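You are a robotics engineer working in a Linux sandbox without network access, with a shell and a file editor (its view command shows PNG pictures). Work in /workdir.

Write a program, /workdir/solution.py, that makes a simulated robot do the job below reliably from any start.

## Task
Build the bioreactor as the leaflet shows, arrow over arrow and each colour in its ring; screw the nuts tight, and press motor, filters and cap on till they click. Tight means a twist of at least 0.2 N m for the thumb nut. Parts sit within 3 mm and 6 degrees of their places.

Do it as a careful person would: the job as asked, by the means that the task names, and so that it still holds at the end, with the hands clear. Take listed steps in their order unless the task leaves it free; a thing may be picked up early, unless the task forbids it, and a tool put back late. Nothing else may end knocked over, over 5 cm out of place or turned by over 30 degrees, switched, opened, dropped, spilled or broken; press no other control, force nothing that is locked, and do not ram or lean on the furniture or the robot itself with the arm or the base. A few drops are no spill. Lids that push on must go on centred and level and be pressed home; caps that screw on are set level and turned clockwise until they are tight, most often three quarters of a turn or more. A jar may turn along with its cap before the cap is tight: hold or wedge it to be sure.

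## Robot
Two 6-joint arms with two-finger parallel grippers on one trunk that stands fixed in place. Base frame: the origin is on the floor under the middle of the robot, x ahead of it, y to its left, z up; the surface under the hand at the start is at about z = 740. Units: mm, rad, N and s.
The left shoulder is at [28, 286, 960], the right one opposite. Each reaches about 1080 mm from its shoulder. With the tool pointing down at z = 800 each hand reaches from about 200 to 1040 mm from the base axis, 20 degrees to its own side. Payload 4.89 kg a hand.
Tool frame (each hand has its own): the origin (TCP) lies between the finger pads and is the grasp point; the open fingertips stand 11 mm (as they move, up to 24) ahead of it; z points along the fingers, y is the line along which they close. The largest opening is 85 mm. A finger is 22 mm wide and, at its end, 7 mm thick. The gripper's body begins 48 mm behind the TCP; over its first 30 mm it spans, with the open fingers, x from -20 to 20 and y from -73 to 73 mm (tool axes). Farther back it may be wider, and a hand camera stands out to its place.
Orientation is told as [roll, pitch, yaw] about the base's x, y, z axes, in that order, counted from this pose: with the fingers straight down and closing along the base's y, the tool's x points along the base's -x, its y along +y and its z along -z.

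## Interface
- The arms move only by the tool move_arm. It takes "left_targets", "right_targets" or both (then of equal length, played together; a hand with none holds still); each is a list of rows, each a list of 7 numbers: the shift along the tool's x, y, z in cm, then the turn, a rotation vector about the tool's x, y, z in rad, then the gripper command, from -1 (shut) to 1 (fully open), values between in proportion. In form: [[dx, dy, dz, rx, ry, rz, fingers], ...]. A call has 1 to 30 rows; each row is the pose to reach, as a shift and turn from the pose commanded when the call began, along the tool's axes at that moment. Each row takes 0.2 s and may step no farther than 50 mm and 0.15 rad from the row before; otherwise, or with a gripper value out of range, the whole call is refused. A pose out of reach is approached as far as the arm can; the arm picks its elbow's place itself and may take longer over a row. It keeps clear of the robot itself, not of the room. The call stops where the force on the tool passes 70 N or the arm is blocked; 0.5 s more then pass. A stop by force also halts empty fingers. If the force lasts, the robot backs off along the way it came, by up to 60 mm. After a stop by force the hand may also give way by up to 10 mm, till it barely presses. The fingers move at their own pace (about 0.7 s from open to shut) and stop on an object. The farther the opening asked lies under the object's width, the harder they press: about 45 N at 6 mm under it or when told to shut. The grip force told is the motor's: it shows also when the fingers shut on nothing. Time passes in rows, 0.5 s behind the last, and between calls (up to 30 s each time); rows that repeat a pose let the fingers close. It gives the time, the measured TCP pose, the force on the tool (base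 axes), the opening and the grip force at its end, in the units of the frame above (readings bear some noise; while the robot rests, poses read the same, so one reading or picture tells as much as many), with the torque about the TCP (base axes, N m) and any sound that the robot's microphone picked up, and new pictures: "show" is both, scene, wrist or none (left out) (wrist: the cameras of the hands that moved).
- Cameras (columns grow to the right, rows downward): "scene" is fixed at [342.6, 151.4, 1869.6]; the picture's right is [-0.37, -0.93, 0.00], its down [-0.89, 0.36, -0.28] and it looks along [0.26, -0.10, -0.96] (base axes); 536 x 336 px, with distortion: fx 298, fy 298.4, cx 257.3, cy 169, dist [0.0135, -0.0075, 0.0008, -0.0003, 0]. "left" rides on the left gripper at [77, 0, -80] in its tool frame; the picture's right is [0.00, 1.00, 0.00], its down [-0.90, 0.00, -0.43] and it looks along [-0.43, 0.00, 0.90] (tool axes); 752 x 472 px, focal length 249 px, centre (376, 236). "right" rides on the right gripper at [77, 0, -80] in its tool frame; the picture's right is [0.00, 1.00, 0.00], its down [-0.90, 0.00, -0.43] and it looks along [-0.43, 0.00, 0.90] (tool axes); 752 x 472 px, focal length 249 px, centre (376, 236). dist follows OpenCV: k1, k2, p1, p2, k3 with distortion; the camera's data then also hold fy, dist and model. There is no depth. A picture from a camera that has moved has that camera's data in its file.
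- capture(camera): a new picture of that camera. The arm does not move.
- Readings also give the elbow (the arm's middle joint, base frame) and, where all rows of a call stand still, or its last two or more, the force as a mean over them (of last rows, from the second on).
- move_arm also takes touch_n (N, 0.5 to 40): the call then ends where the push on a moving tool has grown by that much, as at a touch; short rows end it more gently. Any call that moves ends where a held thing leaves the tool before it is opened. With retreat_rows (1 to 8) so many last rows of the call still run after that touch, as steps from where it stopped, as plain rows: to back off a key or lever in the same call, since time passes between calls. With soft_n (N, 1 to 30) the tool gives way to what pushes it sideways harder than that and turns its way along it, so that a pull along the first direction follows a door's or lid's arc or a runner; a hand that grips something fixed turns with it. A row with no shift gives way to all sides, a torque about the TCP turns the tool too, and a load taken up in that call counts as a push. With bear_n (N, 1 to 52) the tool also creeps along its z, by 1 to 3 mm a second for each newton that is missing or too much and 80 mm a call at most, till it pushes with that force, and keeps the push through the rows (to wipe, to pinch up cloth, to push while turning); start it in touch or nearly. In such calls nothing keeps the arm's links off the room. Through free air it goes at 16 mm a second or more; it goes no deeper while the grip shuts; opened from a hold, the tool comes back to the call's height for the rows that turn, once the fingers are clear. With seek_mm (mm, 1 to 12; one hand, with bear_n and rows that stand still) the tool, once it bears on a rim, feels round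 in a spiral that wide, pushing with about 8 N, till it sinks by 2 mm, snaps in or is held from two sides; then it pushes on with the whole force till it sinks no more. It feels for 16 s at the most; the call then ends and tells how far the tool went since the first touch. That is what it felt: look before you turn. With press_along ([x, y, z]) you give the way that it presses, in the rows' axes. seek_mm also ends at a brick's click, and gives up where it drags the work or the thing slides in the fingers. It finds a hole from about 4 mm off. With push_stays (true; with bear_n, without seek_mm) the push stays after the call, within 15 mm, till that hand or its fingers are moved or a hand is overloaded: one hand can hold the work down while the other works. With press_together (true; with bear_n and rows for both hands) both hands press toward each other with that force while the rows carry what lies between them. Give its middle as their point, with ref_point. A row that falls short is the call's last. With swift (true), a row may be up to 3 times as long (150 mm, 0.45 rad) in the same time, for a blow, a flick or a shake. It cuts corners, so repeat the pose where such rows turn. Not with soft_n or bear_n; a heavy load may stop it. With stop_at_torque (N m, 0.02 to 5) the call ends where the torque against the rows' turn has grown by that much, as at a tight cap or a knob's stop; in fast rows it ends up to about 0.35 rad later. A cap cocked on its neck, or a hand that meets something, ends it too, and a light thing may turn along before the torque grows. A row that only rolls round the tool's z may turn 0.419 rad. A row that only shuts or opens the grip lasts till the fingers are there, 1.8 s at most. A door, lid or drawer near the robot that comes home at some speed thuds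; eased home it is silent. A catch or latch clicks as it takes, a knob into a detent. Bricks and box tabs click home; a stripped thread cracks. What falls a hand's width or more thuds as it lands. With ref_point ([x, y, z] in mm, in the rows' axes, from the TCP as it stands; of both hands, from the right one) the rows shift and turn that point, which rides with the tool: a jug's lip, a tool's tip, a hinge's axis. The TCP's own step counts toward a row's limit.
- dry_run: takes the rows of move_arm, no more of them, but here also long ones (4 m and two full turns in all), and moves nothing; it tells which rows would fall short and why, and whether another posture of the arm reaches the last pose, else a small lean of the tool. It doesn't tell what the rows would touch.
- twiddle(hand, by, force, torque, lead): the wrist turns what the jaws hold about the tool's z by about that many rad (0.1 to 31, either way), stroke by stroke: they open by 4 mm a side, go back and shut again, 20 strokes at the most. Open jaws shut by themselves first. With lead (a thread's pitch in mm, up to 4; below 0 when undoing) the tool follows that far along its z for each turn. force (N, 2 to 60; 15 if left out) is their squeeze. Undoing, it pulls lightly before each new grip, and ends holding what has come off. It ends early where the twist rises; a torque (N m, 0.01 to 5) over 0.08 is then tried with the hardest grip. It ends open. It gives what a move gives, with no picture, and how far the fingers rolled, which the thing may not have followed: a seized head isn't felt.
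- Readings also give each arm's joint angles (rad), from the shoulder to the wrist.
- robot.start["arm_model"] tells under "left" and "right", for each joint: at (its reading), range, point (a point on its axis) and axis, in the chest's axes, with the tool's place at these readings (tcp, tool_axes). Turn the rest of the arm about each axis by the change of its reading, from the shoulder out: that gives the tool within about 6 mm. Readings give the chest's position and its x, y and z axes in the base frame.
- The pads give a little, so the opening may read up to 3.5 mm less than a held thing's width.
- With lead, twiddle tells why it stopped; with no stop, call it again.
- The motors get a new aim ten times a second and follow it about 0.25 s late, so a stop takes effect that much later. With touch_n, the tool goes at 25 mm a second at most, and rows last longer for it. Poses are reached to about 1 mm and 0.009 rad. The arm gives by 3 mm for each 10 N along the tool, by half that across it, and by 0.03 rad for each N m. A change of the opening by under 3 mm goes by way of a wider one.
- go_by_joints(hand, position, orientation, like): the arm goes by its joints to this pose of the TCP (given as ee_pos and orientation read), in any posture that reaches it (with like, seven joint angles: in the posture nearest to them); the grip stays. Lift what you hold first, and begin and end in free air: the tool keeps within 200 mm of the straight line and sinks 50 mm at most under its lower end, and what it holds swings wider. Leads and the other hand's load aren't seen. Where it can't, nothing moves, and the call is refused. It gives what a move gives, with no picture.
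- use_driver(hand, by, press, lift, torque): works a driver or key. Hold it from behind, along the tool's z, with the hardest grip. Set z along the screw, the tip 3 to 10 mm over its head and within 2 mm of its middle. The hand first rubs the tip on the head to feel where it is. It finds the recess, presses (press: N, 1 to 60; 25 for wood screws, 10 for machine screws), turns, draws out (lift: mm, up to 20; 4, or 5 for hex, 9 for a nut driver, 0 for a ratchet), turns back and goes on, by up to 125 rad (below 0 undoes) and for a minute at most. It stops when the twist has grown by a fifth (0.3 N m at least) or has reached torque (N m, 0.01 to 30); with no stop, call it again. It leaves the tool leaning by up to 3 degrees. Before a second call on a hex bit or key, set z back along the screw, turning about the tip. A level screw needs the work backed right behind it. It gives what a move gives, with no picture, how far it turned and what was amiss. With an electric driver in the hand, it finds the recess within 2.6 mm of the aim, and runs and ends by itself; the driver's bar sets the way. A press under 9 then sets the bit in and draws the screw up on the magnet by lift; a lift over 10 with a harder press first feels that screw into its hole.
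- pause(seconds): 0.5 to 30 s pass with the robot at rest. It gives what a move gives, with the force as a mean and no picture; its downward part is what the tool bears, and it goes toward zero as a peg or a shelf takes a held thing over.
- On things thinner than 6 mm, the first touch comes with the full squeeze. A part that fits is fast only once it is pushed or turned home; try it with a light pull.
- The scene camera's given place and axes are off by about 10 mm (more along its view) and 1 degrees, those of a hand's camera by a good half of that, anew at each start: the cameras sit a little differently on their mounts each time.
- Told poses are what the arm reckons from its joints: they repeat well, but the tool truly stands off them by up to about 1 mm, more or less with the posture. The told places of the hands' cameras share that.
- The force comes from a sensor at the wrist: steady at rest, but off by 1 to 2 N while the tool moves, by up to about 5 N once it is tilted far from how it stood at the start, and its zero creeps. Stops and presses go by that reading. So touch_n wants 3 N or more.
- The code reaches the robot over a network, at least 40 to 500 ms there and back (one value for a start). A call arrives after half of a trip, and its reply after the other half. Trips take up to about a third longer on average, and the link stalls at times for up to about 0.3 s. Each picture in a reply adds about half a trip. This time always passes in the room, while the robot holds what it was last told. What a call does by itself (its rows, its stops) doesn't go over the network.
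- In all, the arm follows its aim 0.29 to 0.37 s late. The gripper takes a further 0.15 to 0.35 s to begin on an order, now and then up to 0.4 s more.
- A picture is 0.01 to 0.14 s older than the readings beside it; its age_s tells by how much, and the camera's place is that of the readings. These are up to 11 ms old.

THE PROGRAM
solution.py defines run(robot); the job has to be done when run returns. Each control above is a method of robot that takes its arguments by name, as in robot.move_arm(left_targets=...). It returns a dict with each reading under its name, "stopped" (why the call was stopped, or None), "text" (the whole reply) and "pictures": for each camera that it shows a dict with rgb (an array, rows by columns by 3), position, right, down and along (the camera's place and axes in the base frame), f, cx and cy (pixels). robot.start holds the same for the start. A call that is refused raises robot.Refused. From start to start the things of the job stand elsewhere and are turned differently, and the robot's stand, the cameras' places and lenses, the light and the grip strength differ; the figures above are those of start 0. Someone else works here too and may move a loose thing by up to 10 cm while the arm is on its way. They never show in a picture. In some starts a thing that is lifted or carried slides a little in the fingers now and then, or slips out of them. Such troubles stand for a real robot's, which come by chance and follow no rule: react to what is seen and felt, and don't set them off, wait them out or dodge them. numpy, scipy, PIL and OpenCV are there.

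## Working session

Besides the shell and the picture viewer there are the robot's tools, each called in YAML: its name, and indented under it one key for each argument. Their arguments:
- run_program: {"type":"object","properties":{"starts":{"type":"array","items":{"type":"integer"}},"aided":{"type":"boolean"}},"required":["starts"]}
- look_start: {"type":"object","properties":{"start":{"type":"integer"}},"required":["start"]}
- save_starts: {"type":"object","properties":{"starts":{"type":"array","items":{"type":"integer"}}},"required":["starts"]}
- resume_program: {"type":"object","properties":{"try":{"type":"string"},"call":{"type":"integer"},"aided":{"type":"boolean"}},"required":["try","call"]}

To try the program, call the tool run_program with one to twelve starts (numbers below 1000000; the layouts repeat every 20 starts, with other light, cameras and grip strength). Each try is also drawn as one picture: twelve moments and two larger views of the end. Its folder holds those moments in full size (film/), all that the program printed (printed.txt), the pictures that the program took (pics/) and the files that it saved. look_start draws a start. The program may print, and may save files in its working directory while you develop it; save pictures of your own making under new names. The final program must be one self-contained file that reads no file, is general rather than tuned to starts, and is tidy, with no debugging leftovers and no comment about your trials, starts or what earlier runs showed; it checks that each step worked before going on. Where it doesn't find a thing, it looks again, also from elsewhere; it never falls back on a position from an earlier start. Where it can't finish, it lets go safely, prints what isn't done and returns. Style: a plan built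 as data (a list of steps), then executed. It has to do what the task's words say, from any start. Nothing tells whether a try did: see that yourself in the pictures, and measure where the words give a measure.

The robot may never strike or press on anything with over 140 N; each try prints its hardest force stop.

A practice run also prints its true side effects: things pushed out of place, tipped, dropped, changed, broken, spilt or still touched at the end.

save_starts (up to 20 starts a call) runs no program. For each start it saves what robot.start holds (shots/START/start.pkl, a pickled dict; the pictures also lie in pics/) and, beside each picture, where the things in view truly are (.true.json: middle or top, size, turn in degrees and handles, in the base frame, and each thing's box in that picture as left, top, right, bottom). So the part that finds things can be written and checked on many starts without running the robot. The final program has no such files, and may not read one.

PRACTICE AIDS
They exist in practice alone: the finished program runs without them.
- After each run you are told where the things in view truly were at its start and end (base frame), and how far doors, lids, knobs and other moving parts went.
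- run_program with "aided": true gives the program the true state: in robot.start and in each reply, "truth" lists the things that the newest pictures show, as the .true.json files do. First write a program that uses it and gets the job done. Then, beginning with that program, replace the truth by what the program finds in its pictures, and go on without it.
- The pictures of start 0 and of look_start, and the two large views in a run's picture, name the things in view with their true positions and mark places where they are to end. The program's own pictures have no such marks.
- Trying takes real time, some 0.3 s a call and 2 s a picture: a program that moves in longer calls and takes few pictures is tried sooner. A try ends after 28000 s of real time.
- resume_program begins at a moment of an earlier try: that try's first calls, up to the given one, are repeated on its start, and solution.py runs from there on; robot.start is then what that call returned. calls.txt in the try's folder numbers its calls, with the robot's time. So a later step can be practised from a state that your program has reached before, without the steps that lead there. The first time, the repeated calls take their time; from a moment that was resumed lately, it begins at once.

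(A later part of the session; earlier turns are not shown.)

```bash
cd /workdir && ./lg 013_start1 "STATE 178" "STATE 423" | head -105 | cut -c1-200
```

```text
 >> STATE 178 nuts cpu 42 wall 1075
#179 r touch_n=5 n=7 [-0.12,-0.04,5.48,0,0,0.01,-0.18] -> t=530.4 p=[737.3,-13.6,898.2] o=[-0.016,0.0,-2.369] F=[0.0,0.1,0.6] Tz=0.0 w=35.1 g=0.2
#180 r n=1 [0,0,0,0,0,0,-0.18] -> t=531.4 p=[737.3,-13.7,898.3] o=[-0.016,0.0,-2.369] F=[-0.2,0.1,0.5] Tz=-0.01 w=35.1 g=0.1
#181 r n=15 [0.01,-0.01,0.01,0,0,-5.6,-0.18] -> t=535.3 p=[736.9,-13.3,898.2] o=[-0.012,-0.01,-3.047] F=[0.3,0.5,-0.1] Tz=-0.01 w=35.1 g=0.0
#182 r n=1 [0,0,0,0,0,0,-0.43] -> t=536.8 p=[737.0,-13.9,898.1] o=[-0.01,-0.01,-3.049] F=[0.4,-1.2,0.2] Tz=0.0 w=26.4 g=5.6
#183 r stop_at_torque=0.12 bear_n=3 n=29 [0,0,0,0,0,5.7,-0.43] -> t=544.3 p=[737.6,-14.1,896.0] o=[-0.01,0.002,-2.472] F=[2.4,-1.4,1.6] Tz=0.05 w=26.4 g=6.1
#184 r n=1 [0,0,0,0,0,0,-0.18] -> t=545.7 p=[737.0,-13.5,895.0] o=[-0.014,0.0,-2.466] F=[-0.1,0.1,0.0] Tz=0.01 w=35.1 g=0.0
#185 r n=16 [0.01,0.08,-0.32,0,0,-5.7,-0.18] -> t=549.8 p=[737.7,-14.4,897.8] o=[-0.014,-0.009,-3.049] F=[-0.4,0.4,0.4] Tz=0.0 w=35.1 g=0.0
#186 r n=1 [0,0,0,0,0,0,-0.43] -> t=551.1 p=[737.6,-13.9,897.9] o=[-0.016,-0.009,-3.051] F=[-0.4,2.3,0.4] Tz=0.0 w=26.7 g=6.4
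#187 r stop_at_torque=0.12 bear_n=3 n=29 [0,0,0,0,0,5.7,-0.43] -> t=561.3 p=[738.0,-14.3,889.1] o=[-0.007,0.009,-1.752] F=[-1.2,0.0,0.0] Tz=-0.08 w=26.7 g=6.1 STOP=26 the torque grew by the amount ask
#188 r n=1 [0,0,0,0,0,0,-0.18] -> t=562.7 p=[738.0,-14.3,889.1] o=[-0.007,0.009,-1.751] F=[-0.6,0.2,0.1] Tz=-0.01 w=35.1 g=0.1
#189 r n=14 [0.01,-0.01,-0.91,0,0,-5.0,-0.18] -> t=566.4 p=[738.3,-13.8,898.0] o=[-0.01,-0.004,-3.033] F=[-0.3,0.2,0.3] Tz=-0.01 w=35.1 g=0.1
#190 r n=1 [0,0,0,0,0,0,-0.55] -> t=568.6 p=[738.3,-13.6,898.0] o=[-0.011,-0.004,-3.032] F=[-0.7,0.6,-0.3] Tz=-0.01 w=26.4 g=18.5
#191 r stop_at_torque=0.35 n=29 [0,0,0,0,0,1.16,-0.55] -> t=575.3 p=[738.3,-13.8,897.8] o=[0.0,-0.012,2.099] F=[-0.8,0.3,-0.4] Tz=0.25 w=26.4 g=18.8
#192 r stop_at_torque=0.35 n=29 [0,0,0,0,0,1.16,-0.55] -> t=582.2 p=[737.8,-14.0,897.6] o=[0.005,-0.009,0.934] F=[0.2,-0.4,-0.3] Tz=0.2 w=26.4 g=18.3
#193 r stop_at_torque=0.35 n=29 [0,0,0,0,0,1.16,-0.55] -> t=589.8 p=[737.9,-13.6,897.6] o=[0.007,0.005,-0.222] F=[-0.8,0.0,0.1] Tz=0.25 w=26.4 g=19.4
#194 r stop_at_torque=0.35 n=29 [0,0,0,0,0,1.16,-0.55] -> t=597.4 p=[738.0,-13.3,897.5] o=[0.0,0.01,-1.382] F=[0.1,0.3,0.1] Tz=0.13 w=26.7 g=20.0
#195 r n=1 [0,0,0,0,0,0,-0.18] -> t=599.6 p=[738.1,-13.3,898.5] o=[0.0,0.01,-1.393] F=[0.0,0.1,0.2] Tz=0.0 w=34.8 g=0.2
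#196 r n=8 [0,-0.01,0.03,0,0,-2.47,-0.18] -> t=602.1 p=[737.8,-13.4,897.8] o=[0.012,-0.007,1.077] F=[0.1,0.1,-0.1] Tz=-0.01 w=34.8 g=0.1
#197 r n=1 [0,0,0,0,0,0,-0.55] -> t=604.2 p=[738.2,-13.7,897.8] o=[0.011,-0.007,1.075] F=[-1.2,0.1,1.0] Tz=0.0 w=26.7 g=21.0
#198 r stop_at_torque=0.35 n=29 [0,0,0,0,0,1.16,-0.55] -> t=612.9 p=[737.9,-13.7,897.7] o=[0.009,0.004,-0.079] F=[-0.3,0.2,-0.3] Tz=0.12 w=26.7 g=21.2
#199 r stop_at_torque=0.35 n=29 [0,0,0,0,0,1.16,-0.55] -> t=621.2 p=[738.2,-13.7,897.5] o=[0.0,0.016,-1.244] F=[-0.5,1.1,-0.2] Tz=0.06 w=26.4 g=20.5
#200 r stop_at_torque=0.35 n=27 [0,0,0,0,0,1.05,-0.55] -> t=629.1 p=[738.0,-13.8,897.3] o=[-0.007,0.009,-2.285] F=[0.9,-0.4,-0.1] Tz=0.09 w=26.7 g=21.0
 >> tightened nut 3 10.691800702364947 7.995029010089348 False
#201 r n=1 [0,0,0,0,0,0,-0.22] -> t=630.8 p=[738.0,-13.8,897.3] o=[-0.007,0.009,-2.295] F=[-0.5,-0.1,-0.2] Tz=0.0 w=32.8 g=0.0
#202 r P n=6 [0.05,-0.04,-5.5,0,0,0,-0.22] -> t=632.8 p=[738.0,-13.9,952.2] o=[-0.007,0.007,-2.295] F=[-0.5,0.0,-0.5] Tz=-0.01 w=32.8 g=0.1
#204 l n=21 [-25.94,-49.05,-0.2,0.01,0,2.73,-0.18] -> t=643.8 p=[777.4,119.7,1059.8] o=[-0.007,-0.004,-2.566] F=[0.0,0.2,-0.1] Tz=-0.03 w=35.7 g=0.1
#205 l P n=10 [2.21,9.85,13.59,0,0,0.36,-0.18] -> t=646.6 p=[849.3,50.2,922.5] o=[-0.009,-0.002,-2.92] F=[-0.3,-0.1,0.0] Tz=-0.01 w=35.7 g=0.1
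 >> refit head plate 0.7 [-0.96 0.1 -0.04] 0.0022
#206 l touch_n=5 n=4 [-0.12,0.02,2.45,0,0,0,-0.18] -> t=648.5 p=[847.9,49.9,898.6] o=[-0.009,-0.002,-2.92] F=[0.0,0.4,0.5] Tz=-0.01 w=35.7 g=0.1
#207 l n=1 [0,0,0,0,0,0,-0.18] -> t=649.5 p=[848.0,49.9,898.7] o=[-0.009,-0.002,-2.92] F=[-0.4,0.1,0.4] Tz=-0.02 w=35.7 g=0.0
#208 l n=15 [-0.01,0,0.06,0,0,-5.5,-0.18] -> t=653.4 p=[847.9,49.8,898.6] o=[0.0,-0.016,2.585] F=[-0.2,0.1,-0.4] Tz=-0.02 w=35.7 g=0.0
#209 l n=1 [0,0,0,0,0,0,-0.43] -> t=655.0 p=[848.2,50.2,898.6] o=[0.0,-0.016,2.581] F=[0.9,1.6,-0.1] Tz=-0.01 w=26.4 g=5.7
#210 l stop_at_torque=0.12 bear_n=3 n=29 [0,0,0,0,0,5.7,-0.43] -> t=664.9 p=[847.8,50.0,889.4] o=[-0.007,-0.005,-3.121] F=[-0.1,0.3,2.2] Tz=0.0 w=26.7 g=5.5
#211 l n=1 [0,0,0,0,0,0,-0.18] -> t=666.3 p=[847.9,49.9,888.8] o=[-0.007,-0.005,-3.121] F=[0.0,0.1,0.0] Tz=-0.03 w=35.1 g=0.1
#212 l n=16 [-0.01,-0.02,-0.93,0,0,-5.7,-0.18] -> t=670.4 p=[848.0,49.8,897.7] o=[-0.002,-0.014,2.583] F=[-0.6,0.4,-0.4] Tz=-0.04 w=35.1 g=0.1
#213 l n=1 [0,0,0,0,0,0,-0.43] -> t=672.0 p=[848.1,49.9,897.9] o=[-0.004,-0.014,2.579] F=[0.1,1.1,0.2] Tz=0.01 w=26.7 g=6.5
#214 l stop_at_torque=0.12 bear_n=3 n=29 [0,0,0,0,0,5.7,-0.43] -> t=682.7 p=[848.3,49.9,889.2] o=[-0.005,-0.002,-3.122] F=[2.1,-1.1,3.3] Tz=0.04 w=26.4 g=4.9
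#215 l n=1 [0,0,0,0,0,0,-0.18] -> t=684.5 p=[848.3,49.9,889.2] o=[-0.005,-0.002,-3.122] F=[0.0,0.3,-0.2] Tz=-0.03 w=34.8 g=0.0
#216 l n=16 [0,0,-0.89,0,0,-5.7,-0.18] -> t=688.6 p=[848.3,49.9,897.0] o=[-0.003,-0.012,2.585] F=[0.0,0.2,0.1] Tz=-0.03 w=34.8 g=0.1
#217 l n=1 [0,0,0,0,0,0,-0.43] -> t=690.1 p=[848.2,50.0,896.0] o=[-0.003,-0.012,2.583] F=[0.0,-0.3,0.1] Tz=0.02 w=26.7 g=7.5
#218 l stop_at_torque=0.12 bear_n=3 n=29 [0,0,0,0,0,5.7,-0.43] -> t=693.2 p=[848.3,50.2,892.9] o=[0.005,-0.005,1.426] F=[-0.1,-1.8,0.6] Tz=-0.05 w=26.4 g=7.6 STOP=8 the torque grew by the amount asked
#219 l n=1 [0,0,0,0,0,0,-0.55] -> t=695.2 p=[848.3,50.3,892.9] o=[0.005,-0.005,1.428] F=[-1.3,0.2,0.3] Tz=0.04 w=26.4 g=18.3
#220 l stop_at_torque=0.35 n=29 [0,0,0,0,0,1.16,-0.55] -> t=703.1 p=[848.4,50.2,892.8] o=[0.003,0.002,0.27] F=[2.4,-3.1,0.5] Tz=0.17 w=26.7 g=19.9
#221 l stop_at_torque=0.35 n=29 [0,0,0,0,0,1.16,-0.55] -> t=710.8 p=[848.2,50.2,892.8] o=[-0.002,0.007,-0.897] F=[0.1,-1.2,0.1] Tz=0.11 w=26.7 g=18.8
#222 l stop_at_torque=0.35 n=29 [0,0,0,0,0,1.16,-0.55] -> t=718.3 p=[848.3,50.2,892.8] o=[-0.005,0.005,-2.056] F=[0.0,-0.1,-0.6] Tz=0.04 w=26.4 g=17.7
#223 l n=1 [0,0,0,0,0,0,-0.18] -> t=719.7 p=[848.3,50.2,892.7] o=[-0.005,0.005,-2.057] F=[-0.1,-0.3,-0.2] Tz=-0.02 w=34.8 g=0.0
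#224 l n=11 [0,0,-0.54,0,0,-3.62,-0.18] -> t=722.9 p=[848.4,50.9,898.6] o=[0.009,-0.007,1.558] F=[-0.4,0.2,-0.6] Tz=-0.02 w=34.8 g=0.2
#225 l n=1 [0,0,0,0,0,0,-0.55] -> t=725.0 p=[848.4,50.8,898.6] o=[0.009,-0.007,1.557] F=[0.6,0.1,0.1] Tz=-0.04 w=26.1 g=18.4
#226 l stop_at_torque=0.35 n=29 [0,0,0,0,0,1.16,-0.55] -> t=733.7 p=[848.4,50.1,898.6] o=[0.007,-0.002,0.405] F=[3.1,-2.5,0.0] Tz=0.24 w=26.4 g=19.0
#227 l stop_at_torque=0.35 n=29 [0,0,0,0,0,1.16,-0.55] -> t=740.5 p=[848.5,50.0,898.8] o=[-0.002,0.007,-0.757] F=[-2.1,-3.1,0.7] Tz=0.2 w=26.7 g=19.6
#228 l stop_at_torque=0.35 n=29 [0,0,0,0,0,1.16,-0.55] -> t=747.3 p=[848.6,50.9,898.7] o=[-0.005,0.002,-1.92] F=[-0.7,0.2,0.6] Tz=0.12 w=26.7 g=20.1
#229 l stop_at_torque=0.35 n=26 [0,0,0,0,0,1.04,-0.55] -> t=755.0 p=[848.6,49.9,898.9] o=[-0.003,0.0,-2.953] F=[2.5,-3.3,0.2] Tz=0.13 w=26.7 g=20.2
 >> tightened nut 1 12.561288177708004 7.993008117096447 False
#230 l n=1 [0,0,0,0,0,0,-0.22] -> t=756.4 p=[848.3,50.1,898.6] o=[-0.01,-0.005,-2.963] F=[-0.1,-0.1,0.5] Tz=-0.02 w=32.8 g=0.0
#231 l P n=6 [-0.03,-0.05,-5.5,0,0,0,-0.22] -> t=758.4 p=[848.6,50.7,953.8] o=[-0.01,-0.005,-2.963] F=[0.3,0.1,-0.3] Tz=-0.03 w=32.8 g=0.0
#232 l P n=8 [-10.46,-7.38,3.19,-0.01,0,0,-0.18] -> t=761.5 p=[732.1,104.5,922.6] o=[-0.004,0.002,-2.953] F=[0.4,0.0,-0.2] Tz=-0.02 w=35.7 g=0.1
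 >> refit head plate 0.74 [ 0.75 0.23 -0.06] 0.002
#233 l touch_n=5 n=4 [0.1,-0.04,2.45,0,-0.01,0.01,-0.18] -> t=763.5 p=[732.4,104.9,897.6] o=[0.0,-0.007,-2.962] F=[0.1,0.3,0.7] Tz=-0.02 w=35.7 g=0.1
#234 l n=1 [0,0,0,0,0,0,-0.18] -> t=764.5 p=[732.5,104.9,897.8] o=[0.002,-0.007,-2.962] F=[-0.1,-0.1,0.6] Tz=-0.02 w=35.7 g=0.0
#235 l n=15 [-0.01,0,-0.02,0,0,-5.6,-0.18] -> t=768.4 p=[732.8,104.6,898.4] o=[0.0,-0.005,2.642] F=[0.1,-0.1,-0.4] Tz=-0.03 w=35.7 g=0.1
#236 l n=1 [0,0,0,0,0,0,-0.43] -> t=769.9 p=[732.8,104.6,898.4] o=[0.009,-0.007,2.639] F=[0.5,-0.7,0.1] Tz=-0.04 w=26.7 g=6.1
#237 l stop_at_torque=0.12 bear_n=3 n=29 [0,0,0,0,0,5.8,-0.43] -> t=776.7 p=[732.7,104.5,895.3] o=[0.0,-0.009,3.121] F=[1.2,0.2,2.1] Tz=-0.04 w=26.7 g=6.2
#238 l n=1 [0,0,0,0,0,0,-0.18] -> t=777.9 p=[732.7,104.4,894.2] o=[0.0,-0.009,3.121] F=[0.1,-0.3,0.7] Tz=-0.02 w=35.7 g=0.0
#239 l n=16 [0,-0.01,-0.38,0,0,-5.8,-0.18] -> t=782.0 p=[733.1,105.2,898.5] o=[0.005,-0.009,2.64] F=[-0.4,-0.4,0.0] Tz=-0.02 w=35.7 g=0.0
#240 l n=1 [0,0,0,0,0,0,-0.43] -> t=783.6 p=[732.3,104.7,898.4] o=[0.005,-0.009,2.637] F=[-0.8,-2.3,-0.2] Tz=-0.02 w=26.7 g=5.6
#241 l stop_at_torque=0.12 bear_n=3 n=29 [0,0,0,0,0,5.8,-0.43] -> t=794.3 p=[733.6,105.0,888.8] o=[0.0,-0.004,-2.684] F=[1.8,-0.1,-0.2] Tz=-0.02 w=26.7 g=4.9 STOP=28 the torque grew by the amount aske
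#242 l n=1 [0,0,0,0,0,0,-0.18] -> t=795.9 p=[733.6,105.0,888.8] o=[0.0,-0.004,-2.684] F=[0.0,-0.1,0.2] Tz=-0.02 w=35.1 g=0.1
#243 l n=15 [0,0,-0.92,0,0,-5.3,-0.18] -> t=799.8 p=[733.6,104.8,897.8] o=[0.002,-0.002,2.621] F=[0.3,-0.1,0.6] Tz=-0.02 w=35.1 g=0.1
#244 l n=1 [0,0,0,0,0,0,-0.55] -> t=801.4 p=[733.2,104.3,898.0] o=[0.004,-0.004,2.62] F=[-1.3,-2.5,-0.1] Tz=-0.01 w=26.7 g=24.4
#245 l stop_at_torque=0.35 n=29 [0,0,0,0,0,1.16,-0.55] -> t=810.1 p=[732.9,104.8,897.7] o=[0.002,0.0,1.463] F=[-2.6,-0.7,1.1] Tz=0.19 w=26.7 g=19.3
#246 l stop_at_torque=0.35 n=29 [0,0,0,0,0,1.16,-0.55] -> t=818.2 p=[734.1,104.9,897.5] o=[-0.004,0.004,0.309] F=[-0.8,-0.1,0.8] Tz=0.17 w=26.7 g=19.6
#247 l stop_at_torque=0.35 n=29 [0,0,0,0,0,1.16,-0.55] -> t=825.0 p=[733.2,104.0,897.8] o=[-0.005,0.003,-0.857] F=[-1.6,-2.6,0.1] Tz=0.12 w=26.7 g=18.9
#248 l stop_at_torque=0.35 n=29 [0,0,0,0,0,1.16,-0.55] -> t=832.6 p=[732.9,104.6,897.7] o=[-0.007,-0.004,-2.014] F=[-3.5,0.3,0.4] Tz=0.09 w=26.7 g=18.6
#249 l n=1 [0,0,0,0,0,0,-0.18] -> t=834.0 p=[733.4,104.8,898.2] o=[0.002,-0.005,-2.024] F=[0.0,-0.1,0.1] Tz=-0.02 w=34.8 g=0.1
#250 l n=8 [-0.04,-0.04,0.02,0,0,-2.47,-0.18] -> t=836.6 p=[733.3,105.0,898.1] o=[-0.004,0.004,0.449] F=[0.2,0.4,-0.3] Tz=-0.01 w=34.8 g=0.0
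#251 l n=1 [0,0,0,0,0,0,-0.55] -> t=838.0 p=[733.4,105.0,898.1] o=[-0.004,0.004,0.447] F=[1.3,-0.6,0.5] Tz=-0.01 w=26.4 g=20.4
#252 l stop_at_torque=0.35 n=29 [0,0,0,0,0,1.16,-0.55] -> t=846.3 p=[732.8,104.5,898.2] o=[-0.005,0.0,-0.705] F=[-0.1,-0.5,0.1] Tz=0.22 w=26.4 g=18.7
#253 l stop_at_torque=0.35 n=29 [0,0,0,0,0,1.16,-0.55] -> t=853.5 p=[732.6,104.6,898.1] o=[-0.004,0.002,-1.869] F=[0.6,-0.4,0.2] Tz=0.22 w=26.7 g=19.3
#254 l stop_at_torque=0.35 n=27 [0,0,0,0,0,1.05,-0.55] -> t=860.2 p=[732.8,104.6,898.0] o=[0.002,-0.003,-2.922] F=[0.4,0.0,-0.2] Tz=0.22 w=26.7 g=19.4
 >> tightened nut 2 11.121258216105195 8.001704035515965 False
#255 l n=1 [0,0,0,0,0,0,-0.22] -> t=861.8 p=[732.7,104.6,898.0] o=[0.002,-0.003,-2.924] F=[0.0,-0.1,0.1] Tz=-0.02 w=32.8 g=0.1
#256 l P n=6 [-0.02,0.01,-5.5,0,0,0,-0.22] -> t=863.8 p=[732.7,104.5,952.4] o=[0.002,-0.003,-2.924] F=[-0.4,-0.4,0.5] Tz=-0.02 w=32.8 g=0.3
#259 r P n=24 [-19.97,58.97,13.63,-0.02,0.01,2.11,-0.18] -> t=877.6 p=[738.8,-13.6,922.9] o=[-0.009,0.009,-2.283] F=[-0.4,0.1,0.1] Tz=0.0 w=35.1 g=0.0
 >> refit head plate 0.77 [0.55 0.12 0.12] 0.0002
#260 r touch_n=5 n=4 [-0.03,0,2.56,0,0,0,-0.18] -> t=879.6 p=[739.0,-13.8,896.4] o=[-0.009,0.009,-2.283] F=[0.1,-0.1,-0.1] Tz=-0.01 w=35.1 g=0.1
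#261 r n=1 [0,0,0,0,0,0,-0.18] -> t=880.6 p=[739.1,-13.7,896.6] o=[-0.009,0.009,-2.283] F=[-0.2,-0.1,0.0] Tz=0.0 w=35.1 g=0.1
#262 r n=15 [-0.01,0,-0.16,0,0,-5.5,-0.18] -> t=884.5 p=[738.7,-13.9,898.6] o=[-0.01,-0.002,-3.061] F=[-0.2,-0.3,-0.8] Tz=-0.01 w=35.1 g=0.0
#263 r n=1 [0,0,0,0,0,0,-0.55] -> t=886.1 p=[738.5,-13.9,898.9] o=[-0.01,0.0,-3.061] F=[-1.3,-1.0,3.7] Tz=-0.02 w=26.7 g=21.6
#264 r stop_at_torque=0.35 n=29 [0,0,0,0,0,1.16,-0.55] -> t=894.8 p=[738.1,-13.9,898.6] o=[-0.009,-0.007,2.066] F=[0.2,0.0,-0.2] Tz=0.13 w=26.7 g=19.1
#265 r stop_at_torque=0.35 n=29 [0,0,0,0,0,1.16,-0.55] -> t=902.6 p=[738.1,-13.6,898.6] o=[0.005,-0.011,0.906] F=[0.2,0.2,-0.4] Tz=0.03 w=26.4 g=18.3
#266 r stop_at_torque=0.35 n=29 [0,0,0,0,0,1.16,-0.55] -> t=911.0 p=[738.0,-13.7,898.6] o=[0.016,0.002,-0.252] F=[-0.1,-0.2,-0.6] Tz=0.2 w=26.4 g=17.9
#267 r stop_at_torque=0.35 n=29 [0,0,0,0,0,1.16,-0.55] -> t=917.8 p=[738.0,-13.8,898.6] o=[0.004,0.007,-1.409] F=[-0.1,0.0,-0.7] Tz=0.21 w=26.7 g=18.2
#268 r n=1 [0,0,0,0,0,0,-0.18] -> t=919.2 p=[738.1,-13.8,898.6] o=[0.003,0.007,-1.417] F=[-0.3,0.0,-0.3] Tz=-0.01 w=34.8 g=0.0
#269 r n=8 [0,-0.01,0.04,0,0,-2.47,-0.18] -> t=921.8 p=[738.1,-13.6,897.8] o=[0.005,-0.012,1.051] F=[0.3,-0.8,-0.5] Tz=0.0 w=34.8 g=0.1
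#270 r n=1 [0,0,0,0,0,0,-0.55] -> t=923.3 p=[737.9,-13.5,897.9] o=[0.007,-0.012,1.051] F=[-1.4,0.3,1.1] Tz=0.02 w=26.7 g=22.6
#271 r stop_at_torque=0.35 n=29 [0,0,0,0,0,1.16,-0.55] -> t=931.9 p=[737.9,-13.8,897.8] o=[0.01,0.0,-0.106] F=[-1.1,-0.6,0.2] Tz=0.08 w=26.7 g=18.5
#272 r stop_at_torque=0.35 n=29 [0,0,0,0,0,1.16,-0.55] -> t=939.5 p=[737.7,-13.8,897.7] o=[0.007,0.005,-1.267] F=[0.7,-0.2,-0.6] Tz=0.06 w=26.4 g=17.9
#273 r stop_at_torque=0.35 n=27 [0,0,0,0,0,1.05,-0.55] -> t=947.4 p=[737.8,-13.7,897.7] o=[-0.005,0.008,-2.314] F=[-0.1,0.0,0.4] Tz=0.03 w=26.4 g=17.8
 >> tightened nut 3 0 7.999022281402721 False
#274 r n=1 [0,0,0,0,0,0,-0.22] -> t=949.2 p=[737.8,-13.7,897.7] o=[-0.005,0.008,-2.314] F=[0.1,-0.2,-0.6] Tz=0.0 w=32.5 g=0.0
#275 r P n=6 [0.04,-0.03,-5.5,0,0,0,-0.22] -> t=951.2 p=[738.3,-14.2,953.1] o=[-0.003,0.008,-2.314] F=[0.3,0.5,-0.4] Tz=-0.01 w=32.5 g=0.1
#276 r n=24 [-60.28,14.93,-11.22,0.01,-0.01,-2.14,1.0] -> t=957.0 p=[437.8,-558.4,1059.1] o=[0.002,0.005,-0.181] F=[0.4,0.6,-0.2] Tz=0.0 w=84.7 g=0.0
#277 l n=21 [-26.19,-49.32,-0.18,0,0,2.76,-0.18] -> t=962.3 p=[784.1,119.7,1061.2] o=[-0.002,0.0,-2.587] F=[-0.2,-0.4,0.4] Tz=-0.01 w=35.7 g=0.1
#278 l P n=10 [2.14,9.35,13.66,0,0,0.36,-0.18] -> t=965.1 p=[851.7,51.3,925.0] o=[-0.002,0.003,-2.949] F=[-0.2,0.3,0.0] Tz=-0.01 w=35.7 g=0.0Traceback (most recent call last):
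  File "<stdin>", line 11, in <module>
BrokenPipeError: [Errno 32] Broken pipe
```

```bash
cd /workdir && ./lg 013_start1 "STATE 438" | grep "stop_at\|tightened" | cut -c1-220 | awk 'NR<22 || (NR>58 && NR<78)'; ./lg 013_start1 "STATE 657" | cut -c1-220
```

```text
#445 r stop_at_torque=0.12 bear_n=3 n=29 [0,0,0,0,0,5.7,-0.43] -> t=1704.9 p=[736.8,-13.2,896.3] o=[-0.005,0.009,2.662] F=[0.3,-0.5,1.1] Tz=-0.05 w=26.4 g=6.3 STOP=4 the torque grew by the amount asked
#447 r stop_at_torque=0.35 n=29 [0,0,0,0,0,1.16,-0.55] -> t=1715.4 p=[737.6,-13.2,896.1] o=[-0.017,-0.002,1.506] F=[4.5,0.8,-0.2] Tz=0.2 w=26.7 g=19.8
#448 r stop_at_torque=0.35 n=29 [0,0,0,0,0,1.16,-0.55] -> t=1723.5 p=[736.8,-13.8,896.2] o=[-0.007,-0.012,0.349] F=[2.5,-2.2,0.6] Tz=0.14 w=26.7 g=19.9
#449 r stop_at_torque=0.35 n=29 [0,0,0,0,0,1.16,-0.55] -> t=1731.4 p=[736.8,-12.6,896.2] o=[0.007,-0.005,-0.815] F=[0.1,-0.3,0.0] Tz=0.1 w=26.7 g=19.1
#450 r stop_at_torque=0.35 n=29 [0,0,0,0,0,1.16,-0.55] -> t=1739.0 p=[737.5,-13.2,896.1] o=[0.014,0.009,-1.974] F=[4.7,0.3,0.2] Tz=0.12 w=26.1 g=17.7
#454 r stop_at_torque=0.35 n=29 [0,0,0,0,0,1.16,-0.55] -> t=1753.6 p=[736.8,-13.5,898.5] o=[0.002,-0.011,-0.07] F=[0.1,0.3,-0.4] Tz=0.24 w=26.7 g=19.3
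#455 r stop_at_torque=0.35 n=29 [0,0,0,0,0,1.16,-0.55] -> t=1761.2 p=[737.6,-13.7,898.5] o=[0.014,-0.007,-1.229] F=[1.5,-0.9,0.0] Tz=0.15 w=26.7 g=19.6
#456 r stop_at_torque=0.35 n=27 [0,0,0,0,0,1.04,-0.55] -> t=1768.2 p=[737.5,-13.7,898.2] o=[0.009,0.005,-2.276] F=[0.4,-0.2,-0.6] Tz=0.13 w=26.7 g=20.0
 >> tightened nut 3 0.5564670908189377 8.002214254502425 False
#466 l stop_at_torque=0.12 bear_n=3 n=29 [0,0,0,0,0,5.8,-0.43] -> t=1795.7 p=[848.8,48.6,895.4] o=[-0.002,0.01,2.0] F=[-0.5,0.3,0.0] Tz=-0.06 w=26.4 g=7.9 STOP=5 the torque grew by the amount asked
#468 l stop_at_torque=0.35 n=29 [0,0,0,0,0,1.16,-0.55] -> t=1806.6 p=[847.3,49.2,895.5] o=[-0.007,0.005,0.853] F=[-9.2,1.9,0.7] Tz=0.21 w=26.7 g=19.9
#469 l stop_at_torque=0.35 n=29 [0,0,0,0,0,1.16,-0.55] -> t=1813.5 p=[849.4,49.8,895.4] o=[-0.001,-0.007,-0.307] F=[0.7,1.8,-0.1] Tz=0.13 w=26.7 g=19.2
#470 l stop_at_torque=0.35 n=29 [0,0,0,0,0,1.16,-0.55] -> t=1821.1 p=[848.4,48.3,895.4] o=[-0.002,-0.009,-1.468] F=[-2.4,-2.1,-0.5] Tz=0.1 w=26.7 g=18.6
#471 l stop_at_torque=0.35 n=29 [0,0,0,0,0,1.16,-0.55] -> t=1829.1 p=[848.7,50.3,895.5] o=[0.005,-0.001,-2.628] F=[-1.8,3.1,-0.1] Tz=0.13 w=26.1 g=17.8
#475 l stop_at_torque=0.35 n=29 [0,0,0,0,0,1.16,-0.55] -> t=1845.4 p=[849.0,49.6,897.7] o=[-0.002,-0.012,-0.719] F=[-0.6,-3.8,-0.8] Tz=0.22 w=26.7 g=19.4
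#476 l stop_at_torque=0.35 n=29 [0,0,0,0,0,1.16,-0.55] -> t=1852.1 p=[848.5,50.9,897.6] o=[0.003,-0.005,-1.88] F=[-3.6,1.1,-0.1] Tz=0.12 w=26.7 g=19.5
#477 l stop_at_torque=0.35 n=27 [0,0,0,0,0,1.05,-0.55] -> t=1859.2 p=[849.9,50.4,897.8] o=[0.01,0.0,-2.936] F=[-0.1,-0.3,-0.4] Tz=0.15 w=26.7 g=20.1
 >> tightened nut 1 0.6339885869340134 8.004654412127888 False
#485 l stop_at_torque=0.12 bear_n=3 n=29 [0,0,0,0,0,5.7,-0.43] -> t=1877.2 p=[733.1,104.7,894.9] o=[0.014,0.0,1.316] F=[-0.2,0.4,0.3] Tz=-0.09 w=26.7 g=7.1 STOP=8 the torque grew by the amount asked
#487 l stop_at_torque=0.35 n=29 [0,0,0,0,0,1.16,-0.55] -> t=1887.5 p=[732.8,104.6,894.7] o=[0.004,0.009,0.161] F=[-0.5,-0.1,0.1] Tz=0.16 w=26.7 g=19.2
#488 l stop_at_torque=0.35 n=29 [0,0,0,0,0,1.16,-0.55] -> t=1895.2 p=[733.0,104.6,894.6] o=[-0.007,0.012,-0.997] F=[-0.2,0.3,-0.4] Tz=0.13 w=26.7 g=19.3
 >> tightened nut 3 0 7.997760442199416 False
#580 l stop_at_torque=0.35 n=29 [0,0,0,0,0,1.16,-0.55] -> t=2312.5 p=[848.4,50.6,898.4] o=[0.002,0.01,1.457] F=[-4.5,0.9,0.6] Tz=0.22 w=26.4 g=19.5
#581 l stop_at_torque=0.35 n=29 [0,0,0,0,0,1.16,-0.55] -> t=2319.4 p=[849.4,50.6,898.6] o=[-0.011,0.005,0.299] F=[-1.0,-0.2,0.2] Tz=0.21 w=26.7 g=19.7
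#582 l stop_at_torque=0.35 n=29 [0,0,0,0,0,1.16,-0.55] -> t=2326.3 p=[848.7,49.6,898.4] o=[-0.009,-0.011,-0.864] F=[-2.9,-3.0,0.6] Tz=0.15 w=26.7 g=19.7
#583 l stop_at_torque=0.35 n=29 [0,0,0,0,0,1.16,-0.55] -> t=2333.9 p=[848.7,50.7,898.2] o=[0.005,-0.009,-2.025] F=[-0.1,-0.8,-0.7] Tz=0.05 w=26.4 g=19.3
#587 l stop_at_torque=0.35 n=29 [0,0,0,0,0,1.16,-0.55] -> t=2348.7 p=[849.1,49.7,898.9] o=[-0.012,-0.009,-0.723] F=[-1.3,-3.7,0.7] Tz=0.21 w=26.7 g=19.5
#588 l stop_at_torque=0.35 n=29 [0,0,0,0,0,1.16,-0.55] -> t=2355.5 p=[848.7,50.7,898.3] o=[0.002,-0.009,-1.883] F=[-3.3,-1.4,-0.3] Tz=0.13 w=26.7 g=19.8
#589 l stop_at_torque=0.35 n=27 [0,0,0,0,0,1.05,-0.55] -> t=2362.6 p=[849.2,50.3,898.3] o=[0.009,-0.004,-2.929] F=[-1.1,-0.4,0.8] Tz=0.15 w=26.7 g=20.1
 >> tightened nut 1 0 7.999354334443376 False
#597 l stop_at_torque=0.35 n=29 [0,0,0,0,0,1.16,-0.55] -> t=2386.5 p=[732.8,105.2,897.9] o=[0.005,-0.01,1.442] F=[4.8,0.8,-0.7] Tz=0.15 w=26.7 g=19.2
#598 l stop_at_torque=0.35 n=29 [0,0,0,0,0,1.16,-0.55] -> t=2394.2 p=[732.2,104.1,898.4] o=[0.011,0.002,0.274] F=[3.1,-2.2,-0.4] Tz=0.05 w=26.7 g=18.1
#599 l stop_at_torque=0.35 n=29 [0,0,0,0,0,1.16,-0.55] -> t=2402.6 p=[732.2,105.5,898.5] o=[0.002,0.012,-0.878] F=[0.0,0.2,0.1] Tz=0.09 w=26.1 g=17.6
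#600 l stop_at_torque=0.35 n=29 [0,0,0,0,0,1.16,-0.55] -> t=2410.5 p=[733.3,104.8,897.9] o=[-0.012,0.003,-2.038] F=[2.3,-0.9,-0.3] Tz=0.25 w=26.4 g=18.7
#604 l stop_at_torque=0.35 n=29 [0,0,0,0,0,1.16,-0.55] -> t=2424.6 p=[733.1,104.3,898.3] o=[0.005,0.011,-0.733] F=[-0.1,-0.1,-0.2] Tz=0.12 w=26.7 g=19.2
#605 l stop_at_torque=0.35 n=29 [0,0,0,0,0,1.16,-0.55] -> t=2432.2 p=[733.1,105.4,898.1] o=[-0.01,0.009,-1.895] F=[-0.5,-0.2,0.0] Tz=0.03 w=26.4 g=18.5
#606 l stop_at_torque=0.35 n=27 [0,0,0,0,0,1.05,-0.55] -> t=2439.6 p=[733.8,104.6,898.1] o=[-0.009,-0.005,-2.946] F=[1.0,-0.7,0.0] Tz=0.05 w=26.4 g=17.9
 >> tightened nut 2 0 8.000483958659586 False
#616 r stop_at_torque=0.35 n=29 [0,0,0,0,0,1.16,-0.55] -> t=2468.8 p=[737.3,-13.5,898.1] o=[-0.002,0.009,3.065] F=[-0.1,-0.3,-0.6] Tz=-0.04 w=26.4 g=20.3 STOP=7 the torque grew by the amount asked
 >> tightened nut 3 0 0.22510125152101912 True
 >> STATE 657 survey cpu 94 wall 6083
#658 r P n=1 [0,0,0,0,0,0,1.0] -> t=2641.3 p=[441.7,-561.2,1060.2] o=[-0.002,0.002,-0.174] F=[0.0,-0.6,-0.2] Tz=0.02 w=84.7 g=0.1
#661 r P n=12 [-0.94,39.89,1.94,0,0,-0.17,1.0] -> t=2652.2 p=[519.0,-169.3,1041.1] o=[-0.003,-0.002,0.0] F=[0.5,-0.7,0.4] Tz=0.04 w=84.7 g=0.1
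#662 r P n=14 [-26.1,-2.08,-1.83,0,0,-1.4,1.0] -> t=2656.0 p=[779.9,-189.5,1059.3] o=[0.004,0.0,1.398] F=[-0.3,-0.4,-0.2] Tz=0.02 w=84.7 g=0.1
#663 r P n=12 [17.56,-10.19,2.89,0,0,-1.22,1.0] -> t=2659.4 p=[849.4,-379.7,1030.4] o=[-0.003,0.002,2.622] F=[0.3,-0.4,0.7] Tz=0.03 w=84.7 g=0.2
#664 r P n=23 [-2.66,7.31,-0.99,0,0,2.62,1.0] -> t=2665.0 p=[791.3,-430.4,1038.8] o=[0.0,0.0,0.0] F=[0.4,-0.8,0.1] Tz=0.02 w=84.7 g=0.0
#665 r P n=16 [17.13,15.04,-0.12,0,0,1.57,1.0] -> t=2669.2 p=[620.1,-279.1,1040.2] o=[0.0,0.005,-1.571] F=[0.3,-0.9,0.1] Tz=0.03 w=84.7 g=0.1
#666 r P n=13 [-20.09,-10.01,-0.08,0,0,-1.31,1.0] -> t=2672.8 p=[519.5,-479.9,1041.2] o=[0.0,0.002,-0.267] F=[0.2,0.1,0.3] Tz=0.03 w=84.7 g=0.0
#667 r n=7 [5.56,-9.82,-1.87,0,0,-0.09,1.0] -> t=2675.1 p=[439.5,-560.0,1059.9] o=[-0.004,0.0,-0.176] F=[0.2,0.1,-0.1] Tz=0.02 w=84.7 g=0.0
 >> STATE 672 nuts cpu 97 wall 6131
#673 r touch_n=5 n=30 [-7.32,21.92,5.91,0,0,-1.2,-0.18] -> t=2706.1 p=[549.5,-356.5,1000.0] o=[-0.005,0.003,1.028] F=[-0.1,-0.7,-0.1] Tz=0.02 w=35.1 g=0.0
#674 r touch_n=5 n=30 [-23.08,1.13,5.91,0.01,0,-1.2,-0.18] -> t=2716.4 p=[658.9,-153.4,940.8] o=[0.0,0.009,2.229] F=[-0.2,-0.6,0.0] Tz=0.03 w=35.1 g=0.0
#675 r touch_n=5 n=21 [-6.6,-14.75,4.19,0.01,0,-0.84,-0.18] -> t=2723.6 p=[728.8,-26.0,903.8] o=[-0.005,0.007,2.985] F=[-0.1,-0.8,0.4] Tz=0.02 w=35.1 g=0.1 STOP=20 touch
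 >> PRINT nuts: the fingers met something at the nut 3
#676 r n=1 [0,0,0,0,0,0,-0.18] -> t=2724.6 p=[728.7,-26.2,903.8] o=[-0.005,0.007,2.985] F=[-0.1,-0.7,0.1] Tz=0.03 w=35.1 g=0.0
#677 r P n=6 [0.04,-0.03,-5.5,0,0,0,-0.18] -> t=2726.6 p=[728.5,-26.1,958.1] o=[-0.003,0.007,2.985] F=[0.0,-0.3,-0.6] Tz=0.03 w=35.1 g=0.0
 >> STATE 677 survey cpu 97 wall 6154
 >> STATE 691 nuts cpu 101 wall 6196
#692 r touch_n=5 n=30 [-7.33,21.87,5.99,0,0,-1.2,-0.18] -> t=2790.2 p=[549.8,-356.6,999.8] o=[-0.002,0.003,1.028] F=[-0.3,-1.2,-0.2] Tz=0.04 w=35.7 g=0.1
#693 r touch_n=5 n=30 [-23.06,1.12,5.92,0.01,0,-1.2,-0.18] -> t=2800.6 p=[659.6,-154.1,939.9] o=[0.0,0.007,2.225] F=[-0.5,-1.2,0.0] Tz=0.04 w=35.7 g=0.1
#694 r touch_n=5 n=21 [-6.62,-14.74,4.16,0.01,0,-0.84,-0.18] -> t=2807.6 p=[726.0,-30.3,904.1] o=[0.0,0.009,2.971] F=[0.5,-0.4,0.0] Tz=0.02 w=35.7 g=0.0 STOP=20 touch
 >> PRINT nuts: the fingers met something at the nut 3
#695 r n=1 [0,0,0,0,0,0,-0.18] -> t=2808.6 p=[725.9,-30.8,904.1] o=[-0.002,0.009,2.988] F=[0.2,-0.6,2.1] Tz=0.03 w=35.7 g=0.2
#696 r P n=6 [0.05,-0.01,-5.5,0,0,0,-0.18] -> t=2810.6 p=[725.8,-30.6,958.8] o=[0.0,0.009,2.988] F=[0.1,-0.8,-0.3] Tz=0.02 w=35.7 g=0.1
 >> PRINT Not done: the fingers met something at the nut 3
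 >> END wall 6222
```

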